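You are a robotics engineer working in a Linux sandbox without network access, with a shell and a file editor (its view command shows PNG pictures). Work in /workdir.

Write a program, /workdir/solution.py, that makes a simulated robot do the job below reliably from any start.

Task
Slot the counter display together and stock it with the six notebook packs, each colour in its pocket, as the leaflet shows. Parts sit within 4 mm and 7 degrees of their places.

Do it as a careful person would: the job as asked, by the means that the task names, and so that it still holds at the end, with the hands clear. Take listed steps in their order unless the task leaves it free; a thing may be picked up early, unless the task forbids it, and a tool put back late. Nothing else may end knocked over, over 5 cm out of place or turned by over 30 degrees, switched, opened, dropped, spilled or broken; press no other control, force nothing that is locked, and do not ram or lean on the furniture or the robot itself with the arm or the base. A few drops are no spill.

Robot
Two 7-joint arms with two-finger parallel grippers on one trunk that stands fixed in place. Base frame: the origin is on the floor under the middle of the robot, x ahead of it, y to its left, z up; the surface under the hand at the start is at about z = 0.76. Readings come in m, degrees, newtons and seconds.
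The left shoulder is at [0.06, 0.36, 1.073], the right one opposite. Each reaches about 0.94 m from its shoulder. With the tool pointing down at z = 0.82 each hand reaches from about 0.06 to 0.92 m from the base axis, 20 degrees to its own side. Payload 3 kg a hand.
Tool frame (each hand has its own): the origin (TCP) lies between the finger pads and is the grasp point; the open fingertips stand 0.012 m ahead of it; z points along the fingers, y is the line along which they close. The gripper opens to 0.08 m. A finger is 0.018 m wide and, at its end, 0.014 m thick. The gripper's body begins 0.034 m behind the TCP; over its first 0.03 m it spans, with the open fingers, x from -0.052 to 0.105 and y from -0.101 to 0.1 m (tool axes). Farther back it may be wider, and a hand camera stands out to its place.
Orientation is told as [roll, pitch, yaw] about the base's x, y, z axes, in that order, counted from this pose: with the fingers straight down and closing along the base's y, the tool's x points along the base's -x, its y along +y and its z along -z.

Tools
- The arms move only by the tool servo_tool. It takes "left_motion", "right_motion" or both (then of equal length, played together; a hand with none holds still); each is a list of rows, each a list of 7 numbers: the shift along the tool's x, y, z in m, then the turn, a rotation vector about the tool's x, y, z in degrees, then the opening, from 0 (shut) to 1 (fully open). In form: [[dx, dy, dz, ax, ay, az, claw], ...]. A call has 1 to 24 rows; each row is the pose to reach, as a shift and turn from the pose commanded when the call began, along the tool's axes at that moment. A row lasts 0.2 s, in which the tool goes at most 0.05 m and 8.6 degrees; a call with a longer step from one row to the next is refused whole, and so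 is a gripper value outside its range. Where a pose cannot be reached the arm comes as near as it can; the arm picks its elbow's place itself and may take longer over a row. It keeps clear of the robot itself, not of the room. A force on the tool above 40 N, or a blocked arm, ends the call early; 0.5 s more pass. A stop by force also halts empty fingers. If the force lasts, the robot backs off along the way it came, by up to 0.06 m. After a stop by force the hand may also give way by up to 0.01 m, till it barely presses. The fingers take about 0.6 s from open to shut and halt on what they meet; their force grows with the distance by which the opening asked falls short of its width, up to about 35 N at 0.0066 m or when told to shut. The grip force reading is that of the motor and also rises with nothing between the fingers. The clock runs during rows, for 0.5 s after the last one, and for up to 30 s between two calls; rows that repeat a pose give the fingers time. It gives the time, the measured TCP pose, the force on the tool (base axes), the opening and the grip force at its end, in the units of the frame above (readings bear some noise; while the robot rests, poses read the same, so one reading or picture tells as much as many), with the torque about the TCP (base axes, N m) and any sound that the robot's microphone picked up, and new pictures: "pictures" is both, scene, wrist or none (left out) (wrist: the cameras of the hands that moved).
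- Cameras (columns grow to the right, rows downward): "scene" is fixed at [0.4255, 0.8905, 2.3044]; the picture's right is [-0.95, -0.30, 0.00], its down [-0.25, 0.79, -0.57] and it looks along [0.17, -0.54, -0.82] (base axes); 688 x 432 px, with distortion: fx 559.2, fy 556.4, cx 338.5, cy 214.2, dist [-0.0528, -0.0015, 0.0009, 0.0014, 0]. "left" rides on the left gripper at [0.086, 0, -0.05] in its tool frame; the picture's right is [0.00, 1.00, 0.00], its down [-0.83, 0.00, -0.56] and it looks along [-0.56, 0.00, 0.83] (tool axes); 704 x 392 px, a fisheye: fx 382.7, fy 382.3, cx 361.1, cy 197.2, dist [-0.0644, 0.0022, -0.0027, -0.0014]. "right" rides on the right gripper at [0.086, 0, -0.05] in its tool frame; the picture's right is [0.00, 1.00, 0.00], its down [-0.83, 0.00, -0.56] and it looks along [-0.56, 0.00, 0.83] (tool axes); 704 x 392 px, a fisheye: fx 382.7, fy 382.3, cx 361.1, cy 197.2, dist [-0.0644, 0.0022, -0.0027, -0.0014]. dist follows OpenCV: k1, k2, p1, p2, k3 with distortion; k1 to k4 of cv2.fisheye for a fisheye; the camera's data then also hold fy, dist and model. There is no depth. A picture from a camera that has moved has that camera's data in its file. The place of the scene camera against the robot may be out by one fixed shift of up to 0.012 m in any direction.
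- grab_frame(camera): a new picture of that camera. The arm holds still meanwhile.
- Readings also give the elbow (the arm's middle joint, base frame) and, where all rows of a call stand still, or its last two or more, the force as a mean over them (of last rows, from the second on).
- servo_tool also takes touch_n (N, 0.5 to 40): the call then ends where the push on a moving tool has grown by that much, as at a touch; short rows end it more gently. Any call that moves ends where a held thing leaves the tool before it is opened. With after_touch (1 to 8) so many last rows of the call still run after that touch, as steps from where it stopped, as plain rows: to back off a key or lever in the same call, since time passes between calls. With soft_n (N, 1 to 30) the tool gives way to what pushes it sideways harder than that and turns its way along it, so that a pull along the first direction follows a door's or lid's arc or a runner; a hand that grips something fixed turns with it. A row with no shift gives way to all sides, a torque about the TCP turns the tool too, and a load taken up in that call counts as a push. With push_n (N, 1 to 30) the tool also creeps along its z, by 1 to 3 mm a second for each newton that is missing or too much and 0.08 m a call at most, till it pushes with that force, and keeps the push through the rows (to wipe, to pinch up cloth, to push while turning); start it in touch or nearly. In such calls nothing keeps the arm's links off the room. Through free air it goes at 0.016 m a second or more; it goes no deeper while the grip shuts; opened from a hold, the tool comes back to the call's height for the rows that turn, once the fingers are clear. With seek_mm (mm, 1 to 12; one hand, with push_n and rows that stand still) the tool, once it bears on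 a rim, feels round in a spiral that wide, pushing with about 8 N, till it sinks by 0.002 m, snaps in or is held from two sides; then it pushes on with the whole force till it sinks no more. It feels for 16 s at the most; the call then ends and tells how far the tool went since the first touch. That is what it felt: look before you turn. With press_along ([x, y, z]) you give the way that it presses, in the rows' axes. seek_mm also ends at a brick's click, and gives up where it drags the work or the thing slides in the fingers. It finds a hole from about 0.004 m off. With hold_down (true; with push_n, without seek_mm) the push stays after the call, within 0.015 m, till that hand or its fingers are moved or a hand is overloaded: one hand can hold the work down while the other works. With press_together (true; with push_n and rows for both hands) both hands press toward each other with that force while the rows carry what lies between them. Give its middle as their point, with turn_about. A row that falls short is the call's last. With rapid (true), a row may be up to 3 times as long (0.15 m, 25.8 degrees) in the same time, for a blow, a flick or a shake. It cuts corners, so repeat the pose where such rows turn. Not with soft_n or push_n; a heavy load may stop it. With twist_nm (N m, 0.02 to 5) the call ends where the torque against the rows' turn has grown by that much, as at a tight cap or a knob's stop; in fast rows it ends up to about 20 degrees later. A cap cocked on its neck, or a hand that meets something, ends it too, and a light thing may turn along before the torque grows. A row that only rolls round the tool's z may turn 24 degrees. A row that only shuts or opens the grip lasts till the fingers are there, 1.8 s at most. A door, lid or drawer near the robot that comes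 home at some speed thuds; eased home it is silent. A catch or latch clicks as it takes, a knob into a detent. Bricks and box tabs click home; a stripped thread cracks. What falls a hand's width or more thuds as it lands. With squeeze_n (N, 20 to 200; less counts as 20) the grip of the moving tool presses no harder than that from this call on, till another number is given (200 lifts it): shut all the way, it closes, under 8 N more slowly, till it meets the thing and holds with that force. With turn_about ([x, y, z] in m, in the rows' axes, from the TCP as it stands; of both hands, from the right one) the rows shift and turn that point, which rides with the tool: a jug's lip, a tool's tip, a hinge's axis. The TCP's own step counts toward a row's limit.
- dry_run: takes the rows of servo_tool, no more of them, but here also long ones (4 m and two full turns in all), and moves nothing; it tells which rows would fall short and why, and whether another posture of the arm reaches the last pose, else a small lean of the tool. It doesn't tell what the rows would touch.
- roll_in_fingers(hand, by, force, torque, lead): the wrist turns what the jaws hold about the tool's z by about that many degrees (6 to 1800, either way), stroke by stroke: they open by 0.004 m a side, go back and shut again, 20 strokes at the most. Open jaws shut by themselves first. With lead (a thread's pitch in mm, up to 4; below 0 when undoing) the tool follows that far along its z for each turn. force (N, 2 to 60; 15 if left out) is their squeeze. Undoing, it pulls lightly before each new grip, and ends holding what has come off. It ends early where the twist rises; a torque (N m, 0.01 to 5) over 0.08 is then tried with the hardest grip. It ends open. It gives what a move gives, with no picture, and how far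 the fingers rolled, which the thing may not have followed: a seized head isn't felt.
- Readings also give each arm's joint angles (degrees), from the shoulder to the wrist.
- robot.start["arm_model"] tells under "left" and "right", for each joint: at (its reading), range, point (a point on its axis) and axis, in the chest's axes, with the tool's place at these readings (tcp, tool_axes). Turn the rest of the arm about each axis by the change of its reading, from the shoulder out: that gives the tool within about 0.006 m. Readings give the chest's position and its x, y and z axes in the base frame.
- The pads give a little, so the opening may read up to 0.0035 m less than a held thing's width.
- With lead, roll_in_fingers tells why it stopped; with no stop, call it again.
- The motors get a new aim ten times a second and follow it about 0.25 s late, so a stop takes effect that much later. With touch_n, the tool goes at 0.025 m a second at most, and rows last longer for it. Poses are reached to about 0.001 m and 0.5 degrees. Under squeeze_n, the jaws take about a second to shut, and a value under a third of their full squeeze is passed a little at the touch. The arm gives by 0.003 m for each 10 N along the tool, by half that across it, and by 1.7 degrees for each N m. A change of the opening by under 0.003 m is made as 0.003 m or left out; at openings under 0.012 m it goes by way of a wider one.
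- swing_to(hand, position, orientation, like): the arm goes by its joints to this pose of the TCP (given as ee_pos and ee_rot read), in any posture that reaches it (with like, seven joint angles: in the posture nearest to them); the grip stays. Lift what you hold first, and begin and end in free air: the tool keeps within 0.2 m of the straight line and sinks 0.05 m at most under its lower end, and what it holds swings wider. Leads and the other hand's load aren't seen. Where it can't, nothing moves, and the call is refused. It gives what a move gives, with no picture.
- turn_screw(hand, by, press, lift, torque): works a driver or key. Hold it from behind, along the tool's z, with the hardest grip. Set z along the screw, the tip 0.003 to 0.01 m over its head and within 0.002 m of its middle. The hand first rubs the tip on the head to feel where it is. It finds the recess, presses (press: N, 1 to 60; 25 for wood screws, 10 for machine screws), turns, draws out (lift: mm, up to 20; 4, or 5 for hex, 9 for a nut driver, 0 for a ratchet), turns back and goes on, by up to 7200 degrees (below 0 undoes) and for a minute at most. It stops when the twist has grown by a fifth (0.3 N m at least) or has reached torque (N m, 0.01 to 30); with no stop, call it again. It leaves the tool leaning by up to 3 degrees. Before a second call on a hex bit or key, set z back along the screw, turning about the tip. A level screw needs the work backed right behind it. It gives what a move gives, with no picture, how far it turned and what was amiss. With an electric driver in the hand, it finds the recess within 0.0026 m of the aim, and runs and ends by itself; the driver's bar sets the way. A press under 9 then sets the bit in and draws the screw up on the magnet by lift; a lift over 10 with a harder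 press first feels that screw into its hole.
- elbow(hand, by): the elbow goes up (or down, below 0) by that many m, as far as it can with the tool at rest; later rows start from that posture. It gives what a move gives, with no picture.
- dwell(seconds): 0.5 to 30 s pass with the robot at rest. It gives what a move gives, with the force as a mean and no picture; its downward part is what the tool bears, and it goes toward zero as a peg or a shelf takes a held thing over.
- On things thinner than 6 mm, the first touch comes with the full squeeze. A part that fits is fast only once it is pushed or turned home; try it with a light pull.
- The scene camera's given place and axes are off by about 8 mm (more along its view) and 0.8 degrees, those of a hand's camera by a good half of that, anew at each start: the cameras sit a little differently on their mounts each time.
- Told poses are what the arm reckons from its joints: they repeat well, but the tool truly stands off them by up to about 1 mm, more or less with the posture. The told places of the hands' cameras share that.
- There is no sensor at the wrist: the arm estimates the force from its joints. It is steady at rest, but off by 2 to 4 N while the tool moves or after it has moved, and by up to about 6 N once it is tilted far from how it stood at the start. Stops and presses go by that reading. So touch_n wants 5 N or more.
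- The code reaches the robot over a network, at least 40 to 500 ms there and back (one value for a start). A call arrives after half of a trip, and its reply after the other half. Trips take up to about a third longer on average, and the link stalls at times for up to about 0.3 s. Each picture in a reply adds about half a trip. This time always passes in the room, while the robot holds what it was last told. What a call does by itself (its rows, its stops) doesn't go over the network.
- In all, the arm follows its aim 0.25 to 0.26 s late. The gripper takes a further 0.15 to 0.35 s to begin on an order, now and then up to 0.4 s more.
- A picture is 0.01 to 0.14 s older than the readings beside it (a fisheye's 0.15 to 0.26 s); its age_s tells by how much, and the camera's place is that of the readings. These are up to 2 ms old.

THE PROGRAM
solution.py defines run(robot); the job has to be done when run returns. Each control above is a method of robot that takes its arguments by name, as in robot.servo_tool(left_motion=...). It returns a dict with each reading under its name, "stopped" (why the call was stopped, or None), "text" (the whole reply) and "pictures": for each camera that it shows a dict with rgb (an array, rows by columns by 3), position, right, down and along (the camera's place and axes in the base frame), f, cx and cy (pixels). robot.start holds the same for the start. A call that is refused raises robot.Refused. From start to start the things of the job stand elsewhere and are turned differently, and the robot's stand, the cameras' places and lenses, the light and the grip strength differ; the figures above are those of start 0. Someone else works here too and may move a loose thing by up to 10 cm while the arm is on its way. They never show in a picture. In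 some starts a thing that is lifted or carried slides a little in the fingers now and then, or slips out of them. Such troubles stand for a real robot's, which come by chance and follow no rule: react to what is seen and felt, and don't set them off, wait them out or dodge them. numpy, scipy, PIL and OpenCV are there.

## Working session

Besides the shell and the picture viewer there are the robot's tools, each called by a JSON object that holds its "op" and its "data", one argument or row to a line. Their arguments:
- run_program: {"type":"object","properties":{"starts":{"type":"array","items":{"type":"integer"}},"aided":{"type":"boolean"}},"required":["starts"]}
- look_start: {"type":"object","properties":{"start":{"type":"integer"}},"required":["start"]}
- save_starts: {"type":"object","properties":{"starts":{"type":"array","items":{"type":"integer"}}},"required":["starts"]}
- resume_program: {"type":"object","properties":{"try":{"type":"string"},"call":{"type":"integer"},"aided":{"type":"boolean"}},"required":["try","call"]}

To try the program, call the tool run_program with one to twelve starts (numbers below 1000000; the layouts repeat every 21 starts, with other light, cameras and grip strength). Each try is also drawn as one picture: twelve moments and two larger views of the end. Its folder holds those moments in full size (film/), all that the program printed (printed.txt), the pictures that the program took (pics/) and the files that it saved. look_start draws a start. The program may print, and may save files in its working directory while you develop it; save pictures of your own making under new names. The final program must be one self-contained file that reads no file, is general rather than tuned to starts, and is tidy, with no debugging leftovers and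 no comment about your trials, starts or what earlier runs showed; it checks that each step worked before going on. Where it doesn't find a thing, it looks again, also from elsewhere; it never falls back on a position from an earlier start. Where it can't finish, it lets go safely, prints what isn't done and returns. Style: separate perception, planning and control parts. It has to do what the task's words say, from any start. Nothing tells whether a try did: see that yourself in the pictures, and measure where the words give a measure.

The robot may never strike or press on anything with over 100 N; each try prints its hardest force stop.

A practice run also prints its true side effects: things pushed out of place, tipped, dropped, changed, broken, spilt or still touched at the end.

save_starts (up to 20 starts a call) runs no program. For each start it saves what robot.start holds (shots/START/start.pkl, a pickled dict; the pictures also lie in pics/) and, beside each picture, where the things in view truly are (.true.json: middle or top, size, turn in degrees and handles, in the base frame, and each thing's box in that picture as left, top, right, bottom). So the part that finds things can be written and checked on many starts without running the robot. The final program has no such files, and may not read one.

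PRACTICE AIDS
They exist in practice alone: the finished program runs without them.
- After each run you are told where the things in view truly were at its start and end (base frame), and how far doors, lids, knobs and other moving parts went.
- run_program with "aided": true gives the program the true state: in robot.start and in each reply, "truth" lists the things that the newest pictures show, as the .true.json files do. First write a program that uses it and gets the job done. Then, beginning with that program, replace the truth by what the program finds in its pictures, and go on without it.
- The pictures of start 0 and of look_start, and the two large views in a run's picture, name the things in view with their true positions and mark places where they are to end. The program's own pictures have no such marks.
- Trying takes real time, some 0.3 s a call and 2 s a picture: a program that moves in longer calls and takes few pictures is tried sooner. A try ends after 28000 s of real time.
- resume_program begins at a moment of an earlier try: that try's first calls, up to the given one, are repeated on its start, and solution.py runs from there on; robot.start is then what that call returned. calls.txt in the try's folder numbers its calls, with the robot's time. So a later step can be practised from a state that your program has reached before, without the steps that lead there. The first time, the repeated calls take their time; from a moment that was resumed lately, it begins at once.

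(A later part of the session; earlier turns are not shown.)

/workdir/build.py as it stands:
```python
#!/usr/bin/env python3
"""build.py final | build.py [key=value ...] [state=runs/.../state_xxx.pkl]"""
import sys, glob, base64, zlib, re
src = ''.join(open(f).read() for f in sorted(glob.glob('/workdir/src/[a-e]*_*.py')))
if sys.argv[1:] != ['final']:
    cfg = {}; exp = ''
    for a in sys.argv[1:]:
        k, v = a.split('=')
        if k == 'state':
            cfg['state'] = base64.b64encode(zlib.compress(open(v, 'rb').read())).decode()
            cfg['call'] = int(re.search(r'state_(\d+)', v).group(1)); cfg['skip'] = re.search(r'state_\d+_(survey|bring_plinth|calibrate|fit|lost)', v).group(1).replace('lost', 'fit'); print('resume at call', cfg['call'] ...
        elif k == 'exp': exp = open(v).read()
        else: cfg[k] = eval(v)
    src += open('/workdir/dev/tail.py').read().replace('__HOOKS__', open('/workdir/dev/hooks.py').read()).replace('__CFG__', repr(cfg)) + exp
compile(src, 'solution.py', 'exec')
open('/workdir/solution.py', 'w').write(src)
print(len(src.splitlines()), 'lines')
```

```bash
cd /workdir && sed -n 381,700p src/e_job.py; cat dev/tail.py dev/hooks.py
```

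```text
        if plan is None:
            raise Trouble("no hand gets at the plinth")
        self.drag(display, *plan, 15)

    def turn_plinth(self):
        arms, display = self.arms, self.table.display
        plan = plan_turn(display[0], self.site, self.table.scene(without=display))
        if plan is None:
            plan = plan_turn(display[0], self.site, self.table.racked)
            if plan is None:
                raise Trouble("there is no room to turn the plinth")
            hands = [body for grip in plan[0].values() for place in plan[1] for body in hand_bodies(place @ grip, 0)]
            self.clear_away(swept_by(display[0], self.site) + hands)
        grips, places = plan
        tools = {hand: places[0] @ grip for hand, grip in grips.items()}
        if not self.hover(tools, display):
            return
        down = {hand: [raised(tool, lift) for lift in np.linspace(0.045, 0, 10)] for hand, tool in tools.items()}
        if not arms.follow(down, touch_n=10):
            arms.carry_between([np.eye(4)] * 10)
            arms.carry_between([place @ inverse(places[0]) for place in places])
            place_bodies(display, places[-1])
            apart = unit(arms.tool("left")[:3, 3] - arms.tool("right")[:3, 3])
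            arms.follow({hand: [pose(apart * SIDE[hand] * 0.008) @ arms.aim[hand]] * 2 for hand in HANDS})
        self.rise_and_see(HANDS, display)

    def calibrate(self):
        plinth, views = self.table.display[0], []
        for hand in HANDS:
            for bearing, distance in ((0, 0.24), (85, 0.3), (160, 0.24), (60, 0.2)):
                views.append(self.look_at(hand, plinth.middle, (bearing, bearing - 20, bearing + 20),
                                          distances=distance + np.array([0, 0.04, 0.08, 0.14]), slants=((60, 0),)))
        self.locate(self.table.display, views)
        if self.table.calibrate(views, [self.table.display]) < 0.75:
            raise Trouble("the cameras do not agree on the plinth")
        self.table.slack = 0.0005

    def fixtures(self, rack):
        """The things round a rack that cannot be set aside."""
        return [body for group in (self.table.display, *self.table.racks) if group is not rack for body in group]

    def slide_rack(self, rack, place):
        """Slides a rack over the table by one of the parts in it."""
        self.clear_away([Body(rack[0].kind, place)])
        hand = self.take(lambda: plan_handle(rack, place, self.table.scene(without=rack)), rack[0].name)
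        motion = place @ inverse(rack[0].pose)
        self.arms.follow({hand: leg(hand, self.arms.aim[hand], motion @ self.arms.aim[hand], 0.005, 2)})
        move_bodies(rack, motion)
        self.let_go(hand)
        self.arms.set_opening(hand, FULL_OPENING)
        self.rise_and_see([hand], rack)

    def pull_rack(self, rack):
        place = plan_pull(rack, self.homes.setdefault(rack[0], rack[0].pose), self.fixtures(rack))
        if place is not None:
            self.slide_rack(rack, place)

    def return_racks(self):
        """A rack goes back as soon as its far parts are out."""
        for rack in self.table.racks[:2]:
            home = self.homes.get(rack[0], rack[0].pose)
            if rack[1:] and gap_between(rack[0].pose, home)[0] > 0.03 and all_handy(rack, home, self.fixtures(rack)):
                self.slide_rack(rack, home)

    # ---- Fitting a part

    def goal_for(self, part, step):
        table = self.table
        return Goal(part, table.display[0].pose @ step.place, table.scene(), POCKETED.get(part.kind, 0.0))

    def grasp_for(self, part, step, scene=None):
        return plan_grasp(part, scene or self.table.scene(), self.goal_for(part, step))

    def choose(self, step):
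        """The handiest part for the step; of the panels, the foremost."""
        parts = [part for part in self.table.scene(without=self.table.display) if part.name == step.name]
        return min(parts, key=lambda part: (part.kind != "panel" and cost_of(self.grasp_for(part, step)), part.middle[0]))

    def make_handy(self, step):
        """Makes room round a part that has no plain grasp, or draws its rack nearer. The near post
        is the handle of the stand, and so it waits till the far one is in reach."""
        table, part = self.table, step.part
        group = table.group_of(part)
        for wanted in group[1:] if part.kind == "post" else [part]:
            if self.grasp_for(wanted, step) is None:
                grasp = self.grasp_for(wanted, step, [*table.display, *table.racked])
                if grasp is None and group in table.racks:
                    self.pull_rack(group)
                else:
                    self.clear_away(hand_bodies(wanted.pose @ grasp.grip, FULL_OPENING) if group in table.racks else [])

    def height_over(self, hand, place):
        """How high the held part is over that place on the plinth."""
        return (self.arms.tool(hand) - self.table.display[0].pose @ place @ self.held[hand].grip)[2, 3]

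    def carry_over(self, hand, place, lift):
        return self.table.display[0].pose @ raised(place, lift) @ self.held[hand].grip

    def measure_hold(self, hand, watcher):
        """Measures how the part sits in the fingers and where the display stands, from the holding
        hand's view and the other's."""
        hold, views, tool = self.held[hand], [self.view(hand), watcher], self.arms.tool(hand)
        hold.part.pose = tool @ inverse(hold.flat_grip)
        self.locate(self.table.display, views, 0.004)
        if not self.table.measure_held(views, hold.part, tool):
            raise Trouble(f"the {hold.part.name} is not to be seen in the fingers")
        hold.grip = inverse(hold.part.pose) @ tool

    def align(self, hand, place, lift):
        """Brings the held part that high over its place, till the pictures show it there."""
        part = self.held[hand].part
        foot = np.outer((-0.5, 0.5), part.shape.size * EX)
        for _ in range(3):
            self.measure_hold(hand, self.view(OTHER[hand]))
            goal = self.table.display[0].pose @ raised(place, lift)
            miss = np.abs(apply(goal, foot) - apply(part.pose, foot))[:, :2].max()
            self.arms.settle(hand, goal @ self.held[hand].grip, apply(inverse(self.held[hand].grip), foot[1]))
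            if miss < 0.0012:
                return

    def insert(self, hand, place):
        """Brings the held part into its place, as far down as the fingers have room. Returns how
        far it has yet to slide."""
        table, hold = self.table, self.held[hand]
        part, plinth = hold.part, table.display[0]
        entering = entering_pose(part.kind, place, hand)
        low = lift_for([Body(part.kind, np.eye(4))], plinth.pose @ entering, table.display, 0.004) + 0.003 * (part.kind == "post")
        high = low + 0.04
        self.go(hand, self.carry_over(hand, entering, high))
        bearings = {"panel": (70, 55, 85), "post": (100, 115, 85)}.get(part.kind, (45, 30, 60))
        watcher = self.look_at(OTHER[hand], apply(plinth.pose @ entering, (0, 0, low + 0.02)), bearings)
        for attempt, offset in enumerate(OFFSETS):
            self.measure_hold(hand, self.view(OTHER[hand]) if attempt else watcher)
            self.arms.straight(hand, self.carry_over(hand, entering, max(low, self.height_over(hand, entering))))
            descent = leg(hand, self.arms.aim[hand], self.carry_over(hand, entering, low), 0.0033)
            if self.arms.follow({hand: descent}, touch_n=8):
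                if part.kind == "post":
                    self.note_length(hand, entering)
            else:
                self.align(hand, pose(offset) @ entering, low)
                drop = max(lift_for(hand_movers(opening), self.carry_over(hand, place, 0), table.display, 0.0015)
                           for opening in (hold.width, hold.gape))
                if drop > POCKETED.get(part.kind, 0.0) + 0.004:
                    raise Trouble(f"the {part.name} has slid in the fingers")
                if part.kind == "panel":
                    self.slot_in(hand, entering, place)
                elif part.kind == "post":
                    self.plug_in(hand, entering, place)
                elif part.kind in POCKETED:
                    self.slide_in(hand, place, drop, offset)
                else:
                    self.work_in(hand, place, drop)
                if self.height_over(hand, place) < max(drop + 0.003, SEATED):
                    return drop
            self.arms.straight(hand, raised(self.arms.aim[hand], high - self.height_over(hand, entering)), 0.01)
        raise Trouble(f"the {part.name} does not go in")

    def work_in(self, hand, place, drop):
        """Lowers the held part into its place. Where it catches, it is wiggled under a light push."""
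        part = self.held[hand].part
        for _ in range(4):
            height = self.height_over(hand, place)
            self.lower(hand, height - (drop or -0.0035), 8, [height - NOTCH_ENTRY] * (part.kind in BOARD_HEIGHT))
            height = self.height_over(hand, place)
            if height < max(drop + 0.003, SEATED):
                return
            self.arms.wiggle(hand, raised(self.table.display[0].pose @ place, height), 0.002)
            if not max(drop + 0.003, SEATED) < self.height_over(hand, place) < height - 0.002:
                return

    def slide_in(self, hand, place, drop, offset):
        """A pocket's back wall is higher than its front: the part keeps off that wall till it is
        past its top, and then goes down close along it."""
        arms = self.arms
        if self.lower(hand, min(0.011, self.height_over(hand, place) - drop)) < 0.002:
            shift = self.table.display[0].pose[:3, :3] @ (0.002 * EY - offset)
            arms.follow({hand: [pose(shift) @ arms.aim[hand]] * 2})
            if self.height_over(hand, place) > drop + 0.001:
                self.work_in(hand, place, drop)

    def slot_in(self, hand, entering, place):
        """A panel's back corner finds the slot first; then its foot follows and is levelled."""
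        arms, across = self.arms, self.table.display[0].pose[:3, 0]
        grip, deep = self.held[hand].grip, SLOT_DEPTH - 0.012
        for width in (0, 0.003, 0.0045):
            if self.height_over(hand, entering) > deep + 0.003:
                if width:
                    sweep = [across * width * share - 0.001 * EZ for share in np.sin(np.linspace(0, 2 * np.pi, 21))]
                    arms.follow({hand: [pose(shift) @ arms.aim[hand] for shift in sweep]})
                self.lower(hand, self.height_over(hand, entering) - deep, 6)
        if self.height_over(hand, entering) <= deep + 0.003:
            level = arms.aim[hand] @ inverse(entering @ grip) @ place @ grip
            arms.follow({hand: leg(hand, arms.aim[hand], level, 0.002, 0.8)})
            self.lower(hand, self.height_over(hand, place) + 0.0035)

    def note_length(self, hand, entering):
        """A leaning post that touches the rim of its hole shows how far it reaches out of the
        fingers. Returns by how much that was misjudged."""
        hold, error = self.held[hand], self.height_over(hand, entering) - (SLOT_DEPTH - 0.0015)
        hold.grip = raised(hold.grip, error)
        return abs(error)

    def plug_in(self, hand, entering, place):
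        """A post's lowest corner dips into the hole and is led into that corner of it; then the
        post is set upright and goes down."""
        arms, way = self.arms, self.table.display[0].pose[:3, :3] @ post_corner(hand)
        if self.lower(hand, self.height_over(hand, entering) - 0.012, 6) > 0.001:
            if self.note_length(hand, entering) > 0.006:
                return
            slope = np.tan(np.radians(POST_LEAN))
            shifts = np.outer(np.linspace(0, POST_INSET + 0.0035, 8), way - slope * EZ) + 0.0003 * EZ
            arms.follow({hand: [pose(shift) @ arms.aim[hand] for shift in shifts]})
            if self.lower(hand, self.height_over(hand, entering) - 0.0125, 6) > 0.0015:
                return
        upright = self.carry_over(hand, place, self.height_over(hand, entering))
        arms.follow({hand: leg(hand, arms.aim[hand], upright, 0.005, 1.2)})
        self.lower(hand, self.height_over(hand, place) + 0.0035)

    def release(self, hand, place, drop):
        """Lets the part go in its place. Where it has a way to slide yet, the fingers guide it."""
        hold = self.held[hand]
        hold.part.pose = self.table.display[0].pose @ place
        self.table.display.append(hold.part)
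        if drop:
            self.arms.set_opening(hand, hold.width + 0.003)
        self.let_go(hand)
        self.arms.set_opening(hand, FULL_OPENING)

    def check(self, step, views):
        """Measures where the step's part has come to stand on the display."""
        self.locate(self.table.display, views, 0.004)
        if not (self.table.measure_fitted(views, step.part) and self.table.sits(step.part, step.place)):
            self.table.lose(step.part)
            raise Trouble(f"the {step.name} does not sit in its place")

    def fit(self, step):
        if step not in self.steps_left():
            return
        for hand in HANDS:
            if self.arms.wound_up(hand) and hand not in self.held:
                self.rest(hand)
        if step.part is None:
            step.part = self.choose(step)
        if not self.held:
            self.make_handy(step)
        hand, place = self.pick(step.part, self.goal_for(step.part, step))
        place = inverse(self.table.display[0].pose) @ place
        self.release(hand, place, self.insert(hand, place))
        self.check(step, [self.view(hand), self.view(OTHER[hand])])

    # ---- The whole job

    def steps_left(self):
        return [step for step in self.steps if step.part not in self.table.display]

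    def recover(self, afresh):
        """Brings hands and beliefs back in order after a step that went wrong; afresh, also the postures."""
        table = self.table
        self.free_hands()
        for hand in HANDS:
            if afresh and hand not in self.held:
                self.rest(hand, afresh)
        for hand, hold in list(self.held.items()):
            if hold.part not in [step.part for step in self.steps]:
                self.put_aside(hand)
        for part in list(table.lost):
            steps = [step for step in self.steps_left() if step.name == part.name]
            part.homes += [table.display[0].pose @ step.place for step in steps]
            self.search_for(part)
            for step in steps:
                if table.sits(part, step.place):
                    for other in steps:
                        other.part = part if other is step else None
                    table.remove(part)
                    table.display.append(part)

    def persist(self, action, *arguments):
        """Does one thing, with fresh attempts where it goes wrong."""
        fell_short = False
        for attempt in range(ATTEMPTS):
            try:
                if attempt:
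                    self.recover(fell_short)
                return action(*arguments)
            except Trouble as trouble:
                if attempt == ATTEMPTS - 1:
                    raise
                print(f"Trying again: {trouble}.")
                fell_short = isinstance(trouble, FellShort)

    def work(self):
        for action in (self.survey, self.bring_plinth, self.calibrate):
            self.persist(action)
        while self.steps_left():
            self.persist(self.fit, self.steps_left()[0])
            self.persist(self.return_racks)

    def finish(self):
        """Puts down what is still held, and takes the hands clear."""
        with suppress(Trouble):
            self.free_hands()
        for hand in HANDS:
            with suppress(Trouble):
                if hand in self.held:
                    self.put_aside(hand)
                self.rest(hand)


def run(robot):
    job = Job(robot)
    try:
        job.work()
        print("The display is built and stocked.")
    except Trouble as trouble:
        print(f"Giving up: {trouble}. Not in place: {', '.join(step.name for step in job.steps_left())}.")
    job.finish()


# ---------------- DEV TAIL ----------------
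import pickle as _pk, base64 as _b64, time as _tm, traceback as _tb, zlib as _zl
np.set_printoptions(precision=4, suppress=True, linewidth=220)
_CFG = __CFG__
_S = dict(n=0, t=0.0, truth={}, job=None, k=0, shots={})
def _log(*a):
    line = ' '.join(map(str, (f"[{_S['n']:4d} {_S['t']:6.1f}]", *a))); open('log.txt', 'a').write(line + '\n'); _S['last'] = line[-160:]
def _fmt(T):
    e = Rotation.from_matrix(T[:3, :3]).as_euler('xyz', degrees=True)
    return '(%.1f %.1f %.1f | %.2f %.2f %.2f)' % (*(T[:3, 3] * 1e3), *e)
def _d(a, b):
    s = pose_step(inverse(a) @ b)
    return '(%.2f %.2f %.2f | %.2f %.2f %.2f)' % (*(s[:3] * 1e3), *s[3:])
class _Robot:
    def __init__(s, r): s.r = r; s.start = r.start; s.Refused = r.Refused; _S['t'] = r.start['time_s']
    def __getattr__(s, name):
        f = getattr(s.r, name)
        def g(**kw):
            _S['n'] += 1
            out = f(**kw); _S['t'] = out.get('time_s', _S['t'])
            if out.get('truth'): _S['truth'] = out['truth']
            if name != 'grab_frame':
                hs = [h for h in HANDS if h + '_motion' in kw or kw.get('hand') == h]
                snd = [l for l in out.get('text', '').split('\n') if 'sound' in l.lower() or 'heard' in l.lower() or 'fell short' in l.lower()]
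                if 'push_n' in kw and _CFG.get('pushtext'): _log(out['text'][:400])
                if out.get('stopped') or snd or 'push_n' in kw or _CFG.get('verbose') or 'touch_n' in kw:
                    _log('   .', name, {k: v for k, v in kw.items() if 'motion' not in k}, 'STOP ' + str(out['stopped']).replace('the force on the tool changed by as much as was asked', 'touch').replace('stopped in ', '').replace("; the commanded pose now lies on the row's line, as far along as the tool got", '')[:_CFG.get('stoplen', 60)] if out.get('stopped') else '', *snd,
                         *[f"{h[0]} {np.array(out[h + '_ee_pos'])} F{out[h + '_contact_force']} w{out[h + '_gripper_width']}" for h in hs])
            return out
        return g
def _overlay(view, bodies, scene, sc=1.5):
    im = cv2.resize(np.ascontiguousarray(view.rgb[:, :, ::-1]), None, fx=sc, fy=sc, interpolation=cv2.INTER_CUBIC)
    for l in outlines([view], bodies, scene, 300):
        for (u, v), o in zip(view.project(l.points), l.borne_out()):
            cv2.circle(im, (int(((u + .5) * sc - .5) * 16), int(((v + .5) * sc - .5) * 16)), 14, (0, 255, 0) if o else (255, 0, 255), -1, cv2.LINE_AA, 4)
    return np.ascontiguousarray(im[::-1, ::-1])
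def _save(tag, views, bodies, scene, force=False):
    if not (_CFG.get('overlays') or force): return
    ims = [_overlay(v, bodies, scene, 1.5 if len(views) < 3 else 1) for v in views[:8]]
    nc = 1 if len(ims) < 3 else 2
    while len(ims) % nc: ims.append(ims[0] * 0)
    _S['k'] += 1
    cv2.imwrite(f"o{_S['n']:04d}_{_S['k']:03d}_{tag.replace(' ', '_')}.jpg", np.vstack([np.hstack(ims[i:i + nc]) for i in range(0, len(ims), nc)]))
def _wrap(cls, name, before=None, after=None):
    f = getattr(cls, name)
    def g(self, *a, **k):
        ctx = before(self, *a, **k) if before else None
        r = f(self, *a, **k)
        if after: after(self, ctx, r, *a, **k)
        return r
    setattr(cls, name, g)
__HOOKS__
class _P(_pk.Pickler):
    def persistent_id(s, o):
        if isinstance(o, Shape): return 'S' + next((k for k, v in SHAPES.items() if v is o), 'post')
        if isinstance(o, _Robot): return 'R'
        if isinstance(o, type) and o.__name__ in globals() and globals()[o.__name__] is o and o.__module__ == __name__: return 'C' + o.__name__
        return None
    def reducer_override(s, o):
        if type(o).__module__ == __name__ and not isinstance(o, (type, Shape, _Robot)) and hasattr(o, '__dict__'):
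            import copyreg
            return copyreg._reconstructor, (type(o), object, None), {k: v for k, v in o.__dict__.items() if k != 'state'}
        return NotImplemented
class _U(_pk.Unpickler):
    def persistent_load(s, i): return SHAPES[i[1:]] if i[0] == 'S' else _S['robot'] if i == 'R' else globals()[i[1:]]
def _dump(job, tag):
    with open(f"state_{_S['n']:04d}_{tag.replace(' ', '_')}.pkl", 'wb') as f: _P(f).dump(job)
_run = run
def run(robot):
    import io
    _S['robot'] = robot = _Robot(robot)
    if _CFG.get('state'):
        job = _U(io.BytesIO(_zl.decompress(_b64.b64decode(_CFG['state'])))).load()
        job.arms.state = robot.start; _S['n'] = _CFG['call']
        def init(self, robot): self.__dict__.update(job.__dict__)
        Job.__init__ = init
    t = _tm.process_time()
    try: _run(robot)
    except _Done: _log('DEV STOP')
    except Exception: _log('EXC', '\n'.join(l for l in _tb.format_exc().split('\n') if ('File' in l and not l.endswith(' in g')) or l[:1] not in ' ')[-700:])
    print(_S.get('last', ''))
    _log('end; cpu %.0f' % (_tm.process_time() - t))
    if _CFG.get('shots'): _pk.dump(_S['shots'], open('shots.pkl', 'wb'))
class _Done(BaseException): pass
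def _rel(tb, p): return _fmt(inverse(tb.display[0].pose) @ p.pose)
_wrap(Table, 'read', None, lambda s, c, r, views: (_log('read ->', r, *[f"\n      {g[0].kind} {_fmt(g[0].pose)} sup {support(views, g, s.scene()):.2f}" for g in s.groups], [p.name for p in s.racks[1][1:]]), _save('read', views, s.scene(), s.scene(), r is not None)))
_wrap(Table, 'calibrate', None, lambda s, c, r, views, groups: (_log('mounts', *[_d(np.eye(4), s.mounts[h]) for h in HANDS], 'plinth', _fmt(s.display[0].pose)), len(groups) == 1 and _save('calib', views, groups[0], s.scene())))
_wrap(Table, 'confirm', lambda s, v, g, *a, **k: g[0].pose, lambda s, c, r, views, g, *a, **k: ((not r or gap_between(c, g[0].pose)[0] > 0.001) and _log('  confirm', g[0].kind, r, _d(c, g[0].pose), 'sup %.2f' % support(views, g, s.scene())), not r and _save('NOconfirm ' + g[0].kind, views, g, s.scene(), True)))
_wrap(Table, 'find_again', lambda s, v, g: g[0].pose, lambda s, c, r, views, g: (_log('  find_again', g[0].kind, r, _d(c, g[0].pose)), _save('again ' + g[0].kind, views, g, s.scene(), True)))
_wrap(Table, 'find_lost', lambda s, v, p, near: _dump(_S['job'], 'lost'), lambda s, c, r, views, p, near: (_log('  FOUND' if r else '  NOT FOUND', p.name, len(views), _fmt(p.pose), 'rel', _rel(s, p), 'sup %.2f' % support(views, [p], s.scene())), _save('lost ' + p.name, views, [p], s.scene(), True)))
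_wrap(Table, 'measure_part', lambda s, v, p, *a, **k: p.pose, lambda s, c, r, views, p, *a, **k: (_log('  part', p.name, r, _d(c, p.pose), 'sup %.2f' % support(views, [p], s.scene())), _save('part ' + p.name, views, [p], s.scene(), not r)))
_wrap(Table, 'measure_held', lambda s, v, p, *a, **k: (p.pose, s.display[0].pose), lambda s, c, r, views, p, *a, **k: (_log('  held', r, 'moved', _d(c[0], p.pose), 'disp', _d(c[1], s.display[0].pose), 'rel', _rel(s, p), 'sup', *['%.2f' % support([v], [p], [*s.scene(), p]) for v in views]), _save('held ' + p.name, views, [p, *s.display], [*s.scene(), p], not r)))
_wrap(Table, 'measure_offered', lambda s, v, p, *a, **k: p.pose, lambda s, c, r, views, p, *a, **k: (_log('  offered', r, 'moved', _d(c, p.pose), 'sup', *['%.2f' % support([v], [p], [*s.scene(), p]) for v in views]), _save('offered ' + p.name, views, [p], [*s.scene(), p], True)))
def _stage(name):
    def before(s, *a, **k):
        tag = name + (' ' + a[0].name if a else '')
        _S['stage'] = _S.get('stage', 0) + 1; _S['job'] = s
        _dump(s, tag); _log('=====', tag)
        if _S['stage'] > _CFG.get('stages', 99): raise _Done()
    _wrap(Job, name, before)
    f = getattr(Job, name)
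    def g(s, *a, **k):
        _S['job'] = s
        if _CFG.get('skip') and name != _CFG['skip']: return
        _CFG['skip'] = None
        return f(s, *a, **k)
    setattr(Job, name, g)
for _n in ('survey', 'bring_plinth', 'calibrate', 'fit'): _stage(_n)
_wrap(Handling, 'close_on', None, lambda s, c, r, g: _log(' close_on', g.part.name, g.hand, _fmt(g.grip @ DOWN), 'tool', _fmt(g.part.pose @ g.grip @ DOWN), r, 'w', s.arms.opening(g.hand)))
_wrap(Handling, 'lower', None, lambda s, c, r, h, d, *a: _log('  lower %.1f left %.1f' % (d * 1e3, r * 1e3)))
_wrap(Handling, 'drag', lambda s, g, h, t, n: _log(' drag', g[0].kind, h, len(t), _fmt(t[0] @ DOWN), _fmt(t[-1] @ DOWN)), lambda s, c, r, g, *a: _log(' dragged to', _fmt(g[0].pose)))
_wrap(Job, 'turn_plinth', lambda s: _log(' turn'), lambda s, c, r, *a: _log(' turned to', _fmt(s.table.display[0].pose)))
_wrap(Job, 'slide_rack', lambda s, r, g: _log(' slide', r[0].kind, _d(r[0].pose, g)))
_wrap(Handling, 'nudge', lambda s, r: _log(' nudge', r.kind, _fmt(r.pose)))
_wrap(Handling, 'hand_over', lambda s, h, g: _log(' HANDOVER from', h))
_wrap(Handling, 'put_down', lambda s, h, p: _log(' put_down', s.held[h].part.name, _fmt(p)))
_travel = Arms.travel
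def _trav(s, hand, path, *a, **k):
    start = s.aim[hand]; q = s.state[hand + '_joint angles']
    try: return _travel(s, hand, path, *a, **k)
    except Trouble as e:
        w = Wrist(hand, path[-1])
        if 'lost what' not in str(e): _log('TRAVEL FAIL', hand, _fmt(start @ DOWN), '->', _fmt(path[-1] @ DOWN), 'at', _fmt(s.tool(hand) @ DOWN), 'q', q, '->', s.state[hand + '_joint angles'], 'wrist %.3f tw %.0f bend %.0f roll %.0f' % (w.stretch, w.twist, w.bend, w.roll), 'other', _fmt(s.tool(OTHER[hand]) @ DOWN), 'elbows', s.state['left_elbow'], s.state['right_elbow'], 'WHY', s.state['text'][:300].replace('\n', ' '))
        raise
Arms.travel = _trav
_wrap(Job, 'insert', None, lambda s, c, r, h, place: _log(' inserted, height %.1f drop %.1f' % (s.height_over(h, place) * 1e3, r * 1e3)))
_wrap(Arms, 'unwind', lambda s, h, t: (s.state[h + '_joint angles'], _S['t']), lambda s, c, r, h, t: _log('  unwind', h, c[0], '->', s.state[h + '_joint angles'], '%.1fs' % (_S['t'] - c[1])))
_ti = Trouble.__init__
def _tinit(s, *a): _ti(s, *a); _log('  Trouble:', *a)
Trouble.__init__ = _tinit
_wrap(Job, 'recover', lambda s, *a: _log('RECOVER'))
def _lose(s, part):
    if part not in s.lost:
        _log('SLIP/LOST', part.name, _fmt(part.pose)); _S['robot'].grab_frame(camera='scene')
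_wrap(Table, 'lose', _lose)
_wrap(Handling, 'lift_out', lambda s, h: _log(' lift', s.held[h].part.name, h))
if _CFG.get('goon'):
    _persist = Job.persist
    def _pers(s, action, *a):
        try: return _persist(s, action, *a)
        except Trouble as e:
            if not a: raise
            _log('GAVE UP on', a[0].name, e); _S['robot'].grab_frame(camera='scene')
            s.finish(); s.steps.remove(a[0]); s.table.lost = []
    Job.persist = _pers
if 'attempts' in _CFG: ATTEMPTS = _CFG['attempts']
```

```bash
cd /workdir && python build.py goon=1 attempts=5 stoplen=120 && df -h /workdir | tail -1 && du -sh runs
```

```text
2859 lines
/dev/vda        252G  3.1G   79G   4% /
1.6G	runs
```

{"op": "run_program", "data": {
  "starts": [21,23,24,25,26,27,29,30]
}}

```text
start 21: the program ran to its end; ended at 2349 s after 1176 calls; force stops 0; side effects: none; picture: runs/028_start21/film.png
truly, at the start (base frame, m): display plinth middle [0.747, -0.062, 0.773], turned 136.0 degrees; stepped side panel middle [0.78, 0.274, 0.842], turned -90.0 degrees; stepped side panel middle [0.82, 0.274, 0.842], turned -90.0 degrees; stepped side panel middle [0.86, 0.274, 0.842], turned -90.0 degrees; price board middle [0.62, 0.265, 0.788], turned -90.0 degrees; low cross board middle [0.7, 0.265, 0.803], turned -90.0 degrees; high cross board middle [0.74, 0.265, 0.818], turned -90.0 degrees; tall cross board middle [0.9, 0.265, 0.833], turned -90.0 degrees; low riser middle [0.542, 0.264, 0.775], turned 112.0 degrees; low riser middle [0.481, 0.075, 0.775], turned 63.0 degrees; tall riser middle [0.506, -0.312, 0.79], turned -153.0 degrees; tall riser middle [0.435, -0.107, 0.79], turned -162.0 degrees; blue notebook pack middle [0.756, -0.438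, 0.839], turned -85.0 degrees; orange notebook pack middle [0.804, -0.303, 0.839], turned -85.0 degrees; red notebook pack middle [0.684, -0.314, 0.839], turned -85.0 degrees; green notebook pack middle [0.816, -0.432, 0.839], turned -85.0 degrees
truly, at the end (base frame, m): display plinth middle [0.533, -0.053, 0.773], turned -92.0 degrees; stepped side panel middle [0.531, 0.058, 0.853], turned -2.0 degrees; stepped side panel middle [0.507, 0.137, 0.807], turned -92.0 degrees; stepped side panel middle [0.79, 0.275, 0.842], turned -90.0 degrees; price board middle [0.55, 0.269, 0.789], turned -90.0 degrees; low cross board middle [0.629, 0.266, 0.803], turned -90.0 degrees; high cross board middle [0.592, 0.45, 0.813], turned -2.0 degrees; tall cross board middle [0.585, -0.054, 0.853], turned -92.0 degrees; low riser middle [0.465, 0.326, 0.775], turned 89.0 degrees; low riser middle [0.518, 0.003, 0.801], turned -102.0 degrees; tall riser middle [0.517, -0.1, 0.816], turned 83.0 degrees; tall riser middle [0.548, 0.001, 0.816], turned 78.0 degrees; blue notebook pack middle [0.487, 0.001, 0.859], turned -102.0 degrees; orange notebook pack middle [0.483, -0.107, 0.859], turned -92.0 degrees; red notebook pack middle [0.719, -0.08, 0.775], turned -92.0 degrees; green notebook pack middle [0.49, -0.275, 0.833], turned -2.0 degrees
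Trying again: the left hand has lost what it held.
Trying again: the panel cannot be gripped where it is.
Trying again: the panel cannot be gripped where it is.
Trying again: the panel cannot be gripped where it is.
Trying again: the panel cannot be gripped where it is.
Trying again: the panel cannot be gripped where it is.
Trying again: the panel cannot be gripped where it is.
Trying again: the panel cannot be gripped where it is.
Trying again: the price board cannot be gripped where it is.
Trying again: the price board cannot be gripped where it is.
Trying again: the price board cannot be gripped where it is.
Trying again: the price board cannot be gripped where it is.
Trying again: the low board cannot be gripped where it is.
Trying again: the low board cannot be gripped where it is.
Trying again: the low board cannot be gripped where it is.
Trying again: the low board cannot be gripped where it is.
Trying again: the high board has slid in the fingers.
Trying again: the high board has slid in the fingers.
Trying again: the high board has slid in the fingers.
Trying again: the high board has slid in the fingers.
Trying again: there is no free way for the left hand.
Trying again: there is no free way for the left hand.
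Trying again: there is no free way for the left hand.
Trying again: there is no free way for the left hand.
Trying again: the right hand has lost what it held.
Trying again: there is no room for the low riser.
Trying again: there is no room for the low riser.
Trying again: there is no room for the low riser.
Trying again: the green pack does not go in.
Trying again: the green pack does not go in.
Trying again: the green pack does not go in.
Trying again: the green pack cannot be handed over.
Trying again: the purple pack does not sit in its place.
Trying again: the purple pack is lost.
Trying again: the purple pack is lost.
Trying again: the purple pack is lost.
The display is built and stocked.
[1172 2337.6]   part header True (0.61 0.66 -0.58 | 0.51 -0.14 -0.00) sup 0.91

start 23: the program ran to its end; ended at 1554 s after 673 calls; force stops 0; side effects: show rack tipped; show rack on the floor; picture: runs/028_start23/film.png
truly, at the start (base frame, m): display plinth middle [0.783, -0.077, 0.773], turned 85.0 degrees; stepped side panel middle [0.766, 0.264, 0.842], turned -95.0 degrees; stepped side panel middle [0.805, 0.261, 0.842], turned -95.0 degrees; stepped side panel middle [0.845, 0.257, 0.842], turned -95.0 degrees; price board middle [0.606, 0.271, 0.788], turned -95.0 degrees; low cross board middle [0.685, 0.263, 0.803], turned -95.0 degrees; high cross board middle [0.725, 0.259, 0.818], turned -95.0 degrees; tall cross board middle [0.884, 0.244, 0.833], turned -95.0 degrees; low riser middle [0.442, 0.211, 0.775], turned 89.0 degrees; low riser middle [0.532, -0.013, 0.775], turned 137.0 degrees; tall riser middle [0.528, -0.176, 0.79], turned 6.0 degrees; tall riser middle [0.502, -0.308, 0.79], turned 87.0 degrees; blue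 notebook pack middle [0.71, -0.453, 0.839], turned -91.0 degrees; orange notebook pack middle [0.772, -0.324, 0.839], turned -91.0 degrees; red notebook pack middle [0.652, -0.322, 0.839], turned -91.0 degrees; green notebook pack middle [0.77, -0.454, 0.839], turned -91.0 degrees
truly, at the end (base frame, m): display plinth middle [0.532, -0.058, 0.773], turned -81.0 degrees; stepped side panel middle [0.505, 0.049, 0.845], turned 9.0 degrees; stepped side panel middle [0.522, -0.06, 0.845], turned 9.0 degrees; stepped side panel middle [0.539, -0.169, 0.845], turned 9.0 degrees; price board middle [0.465, -0.069, 0.809], turned -81.0 degrees; low cross board middle [0.503, -0.063, 0.824], turned -81.0 degrees; high cross board middle [0.54, -0.057, 0.839], turned -81.0 degrees; tall cross board middle [0.578, -0.051, 0.854], turned -81.0 degrees; low riser middle [0.442, 0.211, 0.775], turned 89.0 degrees; low riser middle [0.44, 0.37, 0.775], turned 90.0 degrees; tall riser middle [0.516, -0.429, 0.79], turned 1.0 degrees; tall riser middle [0.489, -0.329, 0.79], turned 1.0 degrees; blue notebook pack middle [0.71, -0.453, 0.839], turned -91.0 degrees; orange notebook pack middle [0.772, -0.324, 0.839], turned -91.0 degrees; red notebook pack middle [0.652, -0.322, 0.839], turned -91.0 degrees; green notebook pack middle [0.77, -0.454, 0.839], turned -91.0 degrees
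Trying again: the tall board has slid in the fingers.
Trying again: the board rack is lost.
Trying again: the board rack is lost.
Trying again: the board rack is lost.
Trying again: the board rack is lost.
Giving up: the board rack is lost. Not in place: low riser, low riser, tall riser, tall riser, blue pack, orange pack, red pack, green pack, pink pack, purple pack, post, post, header.
[ 667 1533.6]   Trouble: the board rack is lost

start 24: the program ran to its end; ended at 1858 s after 985 calls; force stops 1, the hardest at 40 N; side effects: none; picture: runs/028_start24/film.png
truly, at the start (base frame, m): display plinth middle [0.769, -0.138, 0.773], turned -85.0 degrees; stepped side panel middle [0.777, 0.26, 0.842], turned -92.0 degrees; stepped side panel middle [0.817, 0.258, 0.842], turned -92.0 degrees; stepped side panel middle [0.857, 0.257, 0.842], turned -92.0 degrees; price board middle [0.617, 0.257, 0.788], turned -92.0 degrees; low cross board middle [0.697, 0.254, 0.803], turned -92.0 degrees; high cross board middle [0.737, 0.253, 0.818], turned -92.0 degrees; tall cross board middle [0.896, 0.246, 0.833], turned -92.0 degrees; low riser middle [0.437, 0.201, 0.775], turned 9.0 degrees; low riser middle [0.55, -0.067, 0.775], turned -106.0 degrees; tall riser middle [0.515, -0.195, 0.79], turned 84.0 degrees; tall riser middle [0.562, -0.315, 0.79], turned -10.0 degrees; blue notebook pack middle [0.75, -0.519, 0.839], turned -85.0 degrees; orange notebook pack middle [0.799, -0.384, 0.839], turned -85.0 degrees; red notebook pack middle [0.679, -0.394, 0.839], turned -85.0 degrees; green notebook pack middle [0.809, -0.514, 0.839], turned -85.0 degrees
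truly, at the end (base frame, m): display plinth middle [0.555, -0.079, 0.773], turned -92.0 degrees; stepped side panel middle [0.549, 0.031, 0.844], turned -2.0 degrees; stepped side panel middle [0.545, -0.079, 0.844], turned -2.0 degrees; stepped side panel middle [0.541, -0.188, 0.844], turned -2.0 degrees; price board middle [0.488, -0.077, 0.808], turned -92.0 degrees; low cross board middle [0.526, -0.078, 0.823], turned -92.0 degrees; high cross board middle [0.564, -0.079, 0.838], turned -92.0 degrees; tall cross board middle [0.602, -0.081, 0.854], turned -92.0 degrees; low riser middle [0.547, -0.022, 0.801], turned 88.0 degrees; tall riser middle [0.549, -0.372, 0.775], turned -12.0 degrees; blue notebook pack middle [0.51, -0.022, 0.859], turned -92.0 degrees; orange notebook pack middle [0.506, -0.133, 0.859], turned -92.0 degrees; red notebook pack middle [0.548, -0.025, 0.889], turned -92.0 degrees; green notebook pack middle [0.544, -0.135, 0.889], turned -92.0 degrees; pink notebook pack middle [0.586, -0.022, 0.919], turned -92.0 degrees; purple notebook pack middle [0.581, -0.135, 0.859], turned -92.0 degrees
Trying again: the plinth could not be brought within reach.
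Trying again: the right hand has lost what it held.
Trying again: the tall riser cannot be gripped where it is.
Trying again: the tall riser cannot be gripped where it is.
Trying again: the tall riser cannot be gripped where it is.
Trying again: there is no room for the tall riser.
Trying again: there is no room for the tall riser.
Trying again: there is no room for the tall riser.
Trying again: there is no room for the tall riser.
Trying again: the header does not sit in its place.
Trying again: there is no room for the tall riser.
Trying again: there is no room for the tall riser.
Trying again: there is no room for the tall riser.
The display is built and stocked.
[ 976 1815.2] GAVE UP on header there is no room for the tall riser

start 25: the program ran to its end; ended at 1914 s after 1084 calls; force stops 2, the hardest at 40 N; side effects: none; picture: runs/028_start25/film.png
truly, at the start (base frame, m): display plinth middle [0.751, 0.049, 0.773], turned -89.0 degrees; stepped side panel middle [0.783, 0.341, 0.842], turned -88.0 degrees; stepped side panel middle [0.823, 0.342, 0.842], turned -88.0 degrees; stepped side panel middle [0.862, 0.343, 0.842], turned -88.0 degrees; price board middle [0.623, 0.327, 0.788], turned -88.0 degrees; low cross board middle [0.703, 0.33, 0.803], turned -88.0 degrees; high cross board middle [0.743, 0.331, 0.818], turned -88.0 degrees; tall cross board middle [0.903, 0.335, 0.833], turned -88.0 degrees; low riser middle [0.431, 0.226, 0.775], turned -31.0 degrees; low riser middle [0.549, 0.045, 0.775], turned 81.0 degrees; tall riser middle [0.393, -0.148, 0.79], turned -66.0 degrees; tall riser middle [0.559, -0.139, 0.79], turned -29.0 degrees; blue notebook pack middle [0.727, -0.33, 0.839], turned -95.0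 degrees; orange notebook pack middle [0.797, -0.205, 0.839], turned -95.0 degrees; red notebook pack middle [0.677, -0.195, 0.839], turned -95.0 degrees; green notebook pack middle [0.786, -0.335, 0.839], turned -95.0 degrees
truly, at the end (base frame, m): display plinth middle [0.53, 0.033, 0.773], turned -89.0 degrees; stepped side panel middle [0.518, 0.143, 0.844], turned 1.0 degrees; stepped side panel middle [0.52, 0.033, 0.844], turned 1.0 degrees; stepped side panel middle [0.522, -0.077, 0.844], turned 1.0 degrees; price board middle [0.464, 0.031, 0.808], turned -89.0 degrees; low cross board middle [0.501, 0.032, 0.823], turned -89.0 degrees; high cross board middle [0.439, 0.524, 0.813], turned 1.0 degrees; tall cross board middle [0.577, 0.033, 0.853], turned -89.0 degrees; blue notebook pack middle [0.483, 0.086, 0.859], turned -89.0 degrees; orange notebook pack middle [0.485, -0.024, 0.859], turned -89.0 degrees; red notebook pack middle [0.52, 0.086, 0.889], turned -89.0 degrees; green notebook pack middle [0.523, -0.023, 0.889], turned -89.0 degrees; pink notebook pack middle [0.558, 0.089, 0.919], turned -89.0 degrees; purple notebook pack middle [0.56, -0.023, 0.919], turned -89.0 degrees; forked post middle [0.606, -0.02, 0.895], turned 1.0 degrees; forked post middle [0.604, 0.09, 0.895], turned 1.0 degrees
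Trying again: the plinth could not be brought within reach.
Trying again: the high board has slid in the fingers.
Trying again: the high board cannot be handed over.
Trying again: the high board cannot be handed over.
Trying again: the high board cannot be handed over.
Trying again: the tall riser does not sit in its place.
The display is built and stocked.
[1080 1902.4]   part header True (-0.92 -0.04 0.16 | 0.34 0.32 -0.04) sup 0.83

start 26: the program ran to its end; ended at 2007 s after 991 calls; force stops 2, the hardest at 40 N; side effects: none; picture: runs/028_start26/film.png
truly, at the start (base frame, m): display plinth middle [0.76, -0.041, 0.773], turned -2.0 degrees; stepped side panel middle [0.787, 0.345, 0.842], turned -81.0 degrees; stepped side panel middle [0.826, 0.351, 0.842], turned -81.0 degrees; stepped side panel middle [0.866, 0.357, 0.842], turned -81.0 degrees; price board middle [0.63, 0.312, 0.788], turned -81.0 degrees; low cross board middle [0.709, 0.324, 0.803], turned -81.0 degrees; high cross board middle [0.749, 0.33, 0.818], turned -81.0 degrees; tall cross board middle [0.907, 0.355, 0.833], turned -81.0 degrees; low riser middle [0.423, 0.194, 0.775], turned 13.0 degrees; low riser middle [0.593, -0.221, 0.775], turned 64.0 degrees; tall riser middle [0.516, 0.028, 0.79], turned -176.0 degrees; tall riser middle [0.47, -0.376, 0.79], turned 51.0 degrees; blue notebook pack middle [0.742, -0.389, 0.839], turned -93.0 degrees; orange notebook pack middle [0.808, -0.262, 0.839], turned -93.0 degrees; red notebook pack middle [0.688, -0.257, 0.839], turned -93.0 degrees; green notebook pack middle [0.802, -0.392, 0.839], turned -93.0 degrees
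truly, at the end (base frame, m): display plinth middle [0.525, 0.0, 0.773], turned -87.0 degrees; stepped side panel middle [0.51, 0.11, 0.844], turned 3.0 degrees; stepped side panel middle [0.515, 0.0, 0.845], turned 3.0 degrees; stepped side panel middle [0.52, -0.11, 0.844], turned 2.0 degrees; price board middle [0.459, -0.003, 0.808], turned -87.0 degrees; low cross board middle [0.497, -0.001, 0.824], turned -87.0 degrees; high cross board middle [0.535, 0.001, 0.838], turned -87.0 degrees; tall cross board middle [0.573, 0.002, 0.854], turned -87.0 degrees; blue notebook pack middle [0.476, 0.052, 0.859], turned -87.0 degrees; orange notebook pack middle [0.481, -0.057, 0.859], turned -87.0 degrees; red notebook pack middle [0.515, 0.055, 0.889], turned -87.0 degrees; green notebook pack middle [0.52, -0.057, 0.889], turned -87.0 degrees; pink notebook pack middle [0.552, 0.054, 0.919], turned -88.0 degrees; purple notebook pack middle [0.557, -0.055, 0.919], turned -88.0 degrees; forked post middle [0.602, -0.051, 0.895], turned 3.0 degrees; forked post middle [0.597, 0.059, 0.896], turned 3.0 degrees
Trying again: the plinth could not be brought within reach.
The display is built and stocked.
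[ 988 1994.7]   part header True (-1.53 -0.75 -0.47 | 0.21 0.64 0.38) sup 0.82

start 27: the program ran to its end; ended at 986 s after 456 calls; force stops 0; side effects: none; picture: runs/028_start27/film.png
truly, at the start (base frame, m): display plinth middle [0.771, -0.084, 0.773], turned -117.0 degrees; stepped side panel middle [0.781, 0.25, 0.842], turned -84.0 degrees; stepped side panel middle [0.821, 0.254, 0.842], turned -84.0 degrees; stepped side panel middle [0.861, 0.259, 0.842], turned -84.0 degrees; price board middle [0.623, 0.224, 0.788], turned -84.0 degrees; low cross board middle [0.702, 0.233, 0.803], turned -84.0 degrees; high cross board middle [0.742, 0.237, 0.818], turned -84.0 degrees; tall cross board middle [0.901, 0.254, 0.833], turned -84.0 degrees; low riser middle [0.439, 0.104, 0.775], turned -169.0 degrees; low riser middle [0.521, -0.026, 0.775], turned 63.0 degrees; tall riser middle [0.532, -0.282, 0.79], turned 172.0 degrees; tall riser middle [0.488, -0.464, 0.79], turned -54.0 degrees; blue notebook pack middle [0.759, -0.488, 0.839], turned -85.0 degrees; orange notebook pack middle [0.808, -0.354, 0.839], turned -85.0 degrees; red notebook pack middle [0.689, -0.364, 0.839], turned -85.0 degrees; green notebook pack middle [0.819, -0.483, 0.839], turned -85.0 degrees
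truly, at the end (base frame, m): display plinth middle [0.533, -0.099, 0.773], turned -91.0 degrees; stepped side panel middle [0.524, 0.011, 0.845], turned -1.0 degrees; stepped side panel middle [0.523, -0.099, 0.845], turned -1.0 degrees; stepped side panel middle [0.522, -0.209, 0.845], turned -1.0 degrees; price board middle [0.466, -0.098, 0.809], turned -91.0 degrees; low cross board middle [0.505, -0.098, 0.824], turned -91.0 degrees; high cross board middle [0.543, -0.099, 0.839], turned -91.0 degrees; tall cross board middle [0.581, -0.099, 0.854], turned -91.0 degrees; low riser middle [0.441, 0.16, 0.775], turned -180.0 degrees; low riser middle [0.465, 0.283, 0.775], turned 90.0 degrees; tall riser middle [0.465, -0.34, 0.79], turned 1.0 degrees; tall riser middle [0.488, -0.464, 0.79], turned -54.0 degrees; blue notebook pack middle [0.759, -0.488, 0.839], turned -85.0 degrees; orange notebook pack middle [0.808, -0.354, 0.839], turned -85.0 degrees; red notebook pack middle [0.689, -0.364, 0.839], turned -85.0 degrees; green notebook pack middle [0.819, -0.483, 0.839], turned -85.0 degrees
  File "solution.py", line 2322, in nudge
  File "solution.py", line 2308, in drag
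  File "solution.py", line 2296, in hover
IndexError: list index out of range

start 29: the program ran to its end; ended at 1864 s after 987 calls; force stops 0; side effects: none; picture: runs/028_start29/film.png
truly, at the start (base frame, m): display plinth middle [0.764, -0.004, 0.773], turned -87.0 degrees; stepped side panel middle [0.788, 0.323, 0.842], turned -85.0 degrees; stepped side panel middle [0.828, 0.327, 0.842], turned -85.0 degrees; stepped side panel middle [0.868, 0.33, 0.842], turned -85.0 degrees; price board middle [0.63, 0.301, 0.788], turned -85.0 degrees; low cross board middle [0.709, 0.307, 0.803], turned -85.0 degrees; high cross board middle [0.749, 0.311, 0.818], turned -85.0 degrees; tall cross board middle [0.909, 0.325, 0.833], turned -85.0 degrees; low riser middle [0.577, 0.017, 0.775], turned -71.0 degrees; low riser middle [0.52, -0.191, 0.775], turned -147.0 degrees; tall riser middle [0.56, -0.37, 0.79], turned 176.0 degrees; tall riser middle [0.57, -0.474, 0.79], turned -92.0 degrees; blue notebook pack middle [0.757, -0.419, 0.839], turned -88.0 degrees; orange notebook pack middle [0.812, -0.286, 0.839], turned -88.0 degrees; red notebook pack middle [0.692, -0.291, 0.839], turned -88.0 degrees; green notebook pack middle [0.817, -0.416, 0.839], turned -88.0 degrees
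truly, at the end (base frame, m): display plinth middle [0.585, -0.026, 0.773], turned -98.0 degrees; stepped side panel middle [0.589, 0.084, 0.845], turned -8.0 degrees; stepped side panel middle [0.574, -0.026, 0.845], turned -8.0 degrees; stepped side panel middle [0.559, -0.134, 0.845], turned -8.0 degrees; price board middle [0.518, -0.017, 0.808], turned -98.0 degrees; low cross board middle [0.555, -0.023, 0.823], turned -98.0 degrees; high cross board middle [0.593, -0.028, 0.838], turned -98.0 degrees; tall cross board middle [0.63, -0.033, 0.853], turned -98.0 degrees; blue notebook pack middle [0.545, 0.034, 0.859], turned -98.0 degrees; orange notebook pack middle [0.53, -0.075, 0.859], turned -98.0 degrees; red notebook pack middle [0.582, 0.028, 0.889], turned -98.0 degrees; green notebook pack middle [0.567, -0.08, 0.889], turned -98.0 degrees; pink notebook pack middle [0.618, 0.021, 0.919], turned -98.0 degrees; purple notebook pack middle [0.605, -0.085, 0.919], turned -99.0 degrees; forked post middle [0.649, -0.099, 0.896], turned -8.0 degrees; forked post middle [0.672, 0.017, 0.896], turned -8.0 degrees
Trying again: the header does not sit in its place.
Trying again: the left hand was stopped in row 4 (left hand): the arm was blocked (forearm on something outside); the commanded pose is now the measured one.
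Trying again: the header does not sit in its place.
Trying again: the left hand was stopped in row 2 (left hand): the arm was blocked (forearm on something outside); the commanded pose is now the measured one.
The display is built and stocked.
[ 977 1845.1] GAVE UP on header the header does not sit in its place

start 30: the program ran to its end; ended at 2009 s after 1059 calls; force stops 3, the hardest at 56 N; side effects: none; picture: runs/028_start30/film.png
truly, at the start (base frame, m): display plinth middle [0.766, -0.052, 0.773], turned -78.0 degrees; stepped side panel middle [0.785, 0.266, 0.842], turned -91.0 degrees; stepped side panel middle [0.825, 0.266, 0.842], turned -91.0 degrees; stepped side panel middle [0.865, 0.265, 0.842], turned -91.0 degrees; price board middle [0.624, 0.259, 0.788], turned -91.0 degrees; low cross board middle [0.704, 0.258, 0.803], turned -91.0 degrees; high cross board middle [0.744, 0.257, 0.818], turned -91.0 degrees; tall cross board middle [0.904, 0.256, 0.833], turned -91.0 degrees; low riser middle [0.478, 0.258, 0.775], turned 167.0 degrees; low riser middle [0.423, -0.15, 0.775], turned -146.0 degrees; tall riser middle [0.533, -0.113, 0.79], turned -104.0 degrees; tall riser middle [0.489, -0.392, 0.79], turned -120.0 degrees; blue notebook pack middle [0.709, -0.465, 0.839], turned -109.0 degrees; orange notebook pack middle [0.808, -0.362, 0.839], turned -109.0 degrees; red notebook pack middle [0.694, -0.323, 0.839], turned -109.0 degrees; green notebook pack middle [0.766, -0.485, 0.839], turned -109.0 degrees
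truly, at the end (base frame, m): display plinth middle [0.53, -0.062, 0.773], turned -90.0 degrees; stepped side panel middle [0.519, 0.048, 0.844], turned 0.0 degrees; stepped side panel middle [0.52, -0.062, 0.844], turned 0.0 degrees; stepped side panel middle [0.52, -0.172, 0.844], turned 0.0 degrees; price board middle [0.463, -0.063, 0.808], turned -90.0 degrees; low cross board middle [0.703, 0.257, 0.803], turned -91.0 degrees; high cross board middle [0.539, -0.063, 0.838], turned -90.0 degrees; tall cross board middle [0.577, -0.062, 0.853], turned -90.0 degrees; blue notebook pack middle [0.483, -0.008, 0.859], turned -90.0 degrees; orange notebook pack middle [0.483, -0.118, 0.859], turned -90.0 degrees; red notebook pack middle [0.522, -0.009, 0.889], turned -90.0 degrees; green notebook pack middle [0.52, -0.119, 0.889], turned -90.0 degrees; pink notebook pack middle [0.559, -0.008, 0.919], turned -90.0 degrees; purple notebook pack middle [0.559, -0.118, 0.919], turned -90.0 degrees; forked post middle [0.604, -0.117, 0.895], turned -180.0 degrees; forked post middle [0.604, -0.007, 0.895], turned 0.0 degrees
Trying again: the plinth could not be brought within reach.
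Trying again: the left hand has lost what it held.
Trying again: the left hand has lost what it held.
Trying again: the low board cannot be gripped where it is.
Trying again: the low board cannot be gripped where it is.
Trying again: the low board cannot be gripped where it is.
Trying again: the low board cannot be gripped where it is.
Trying again: the right hand fell short of its goal.
Trying again: the header does not go in.
The display is built and stocked.
[1055 1996.1]   part header True (-0.88 -0.59 -0.20 | -0.32 0.29 -0.17) sup 0.89
```

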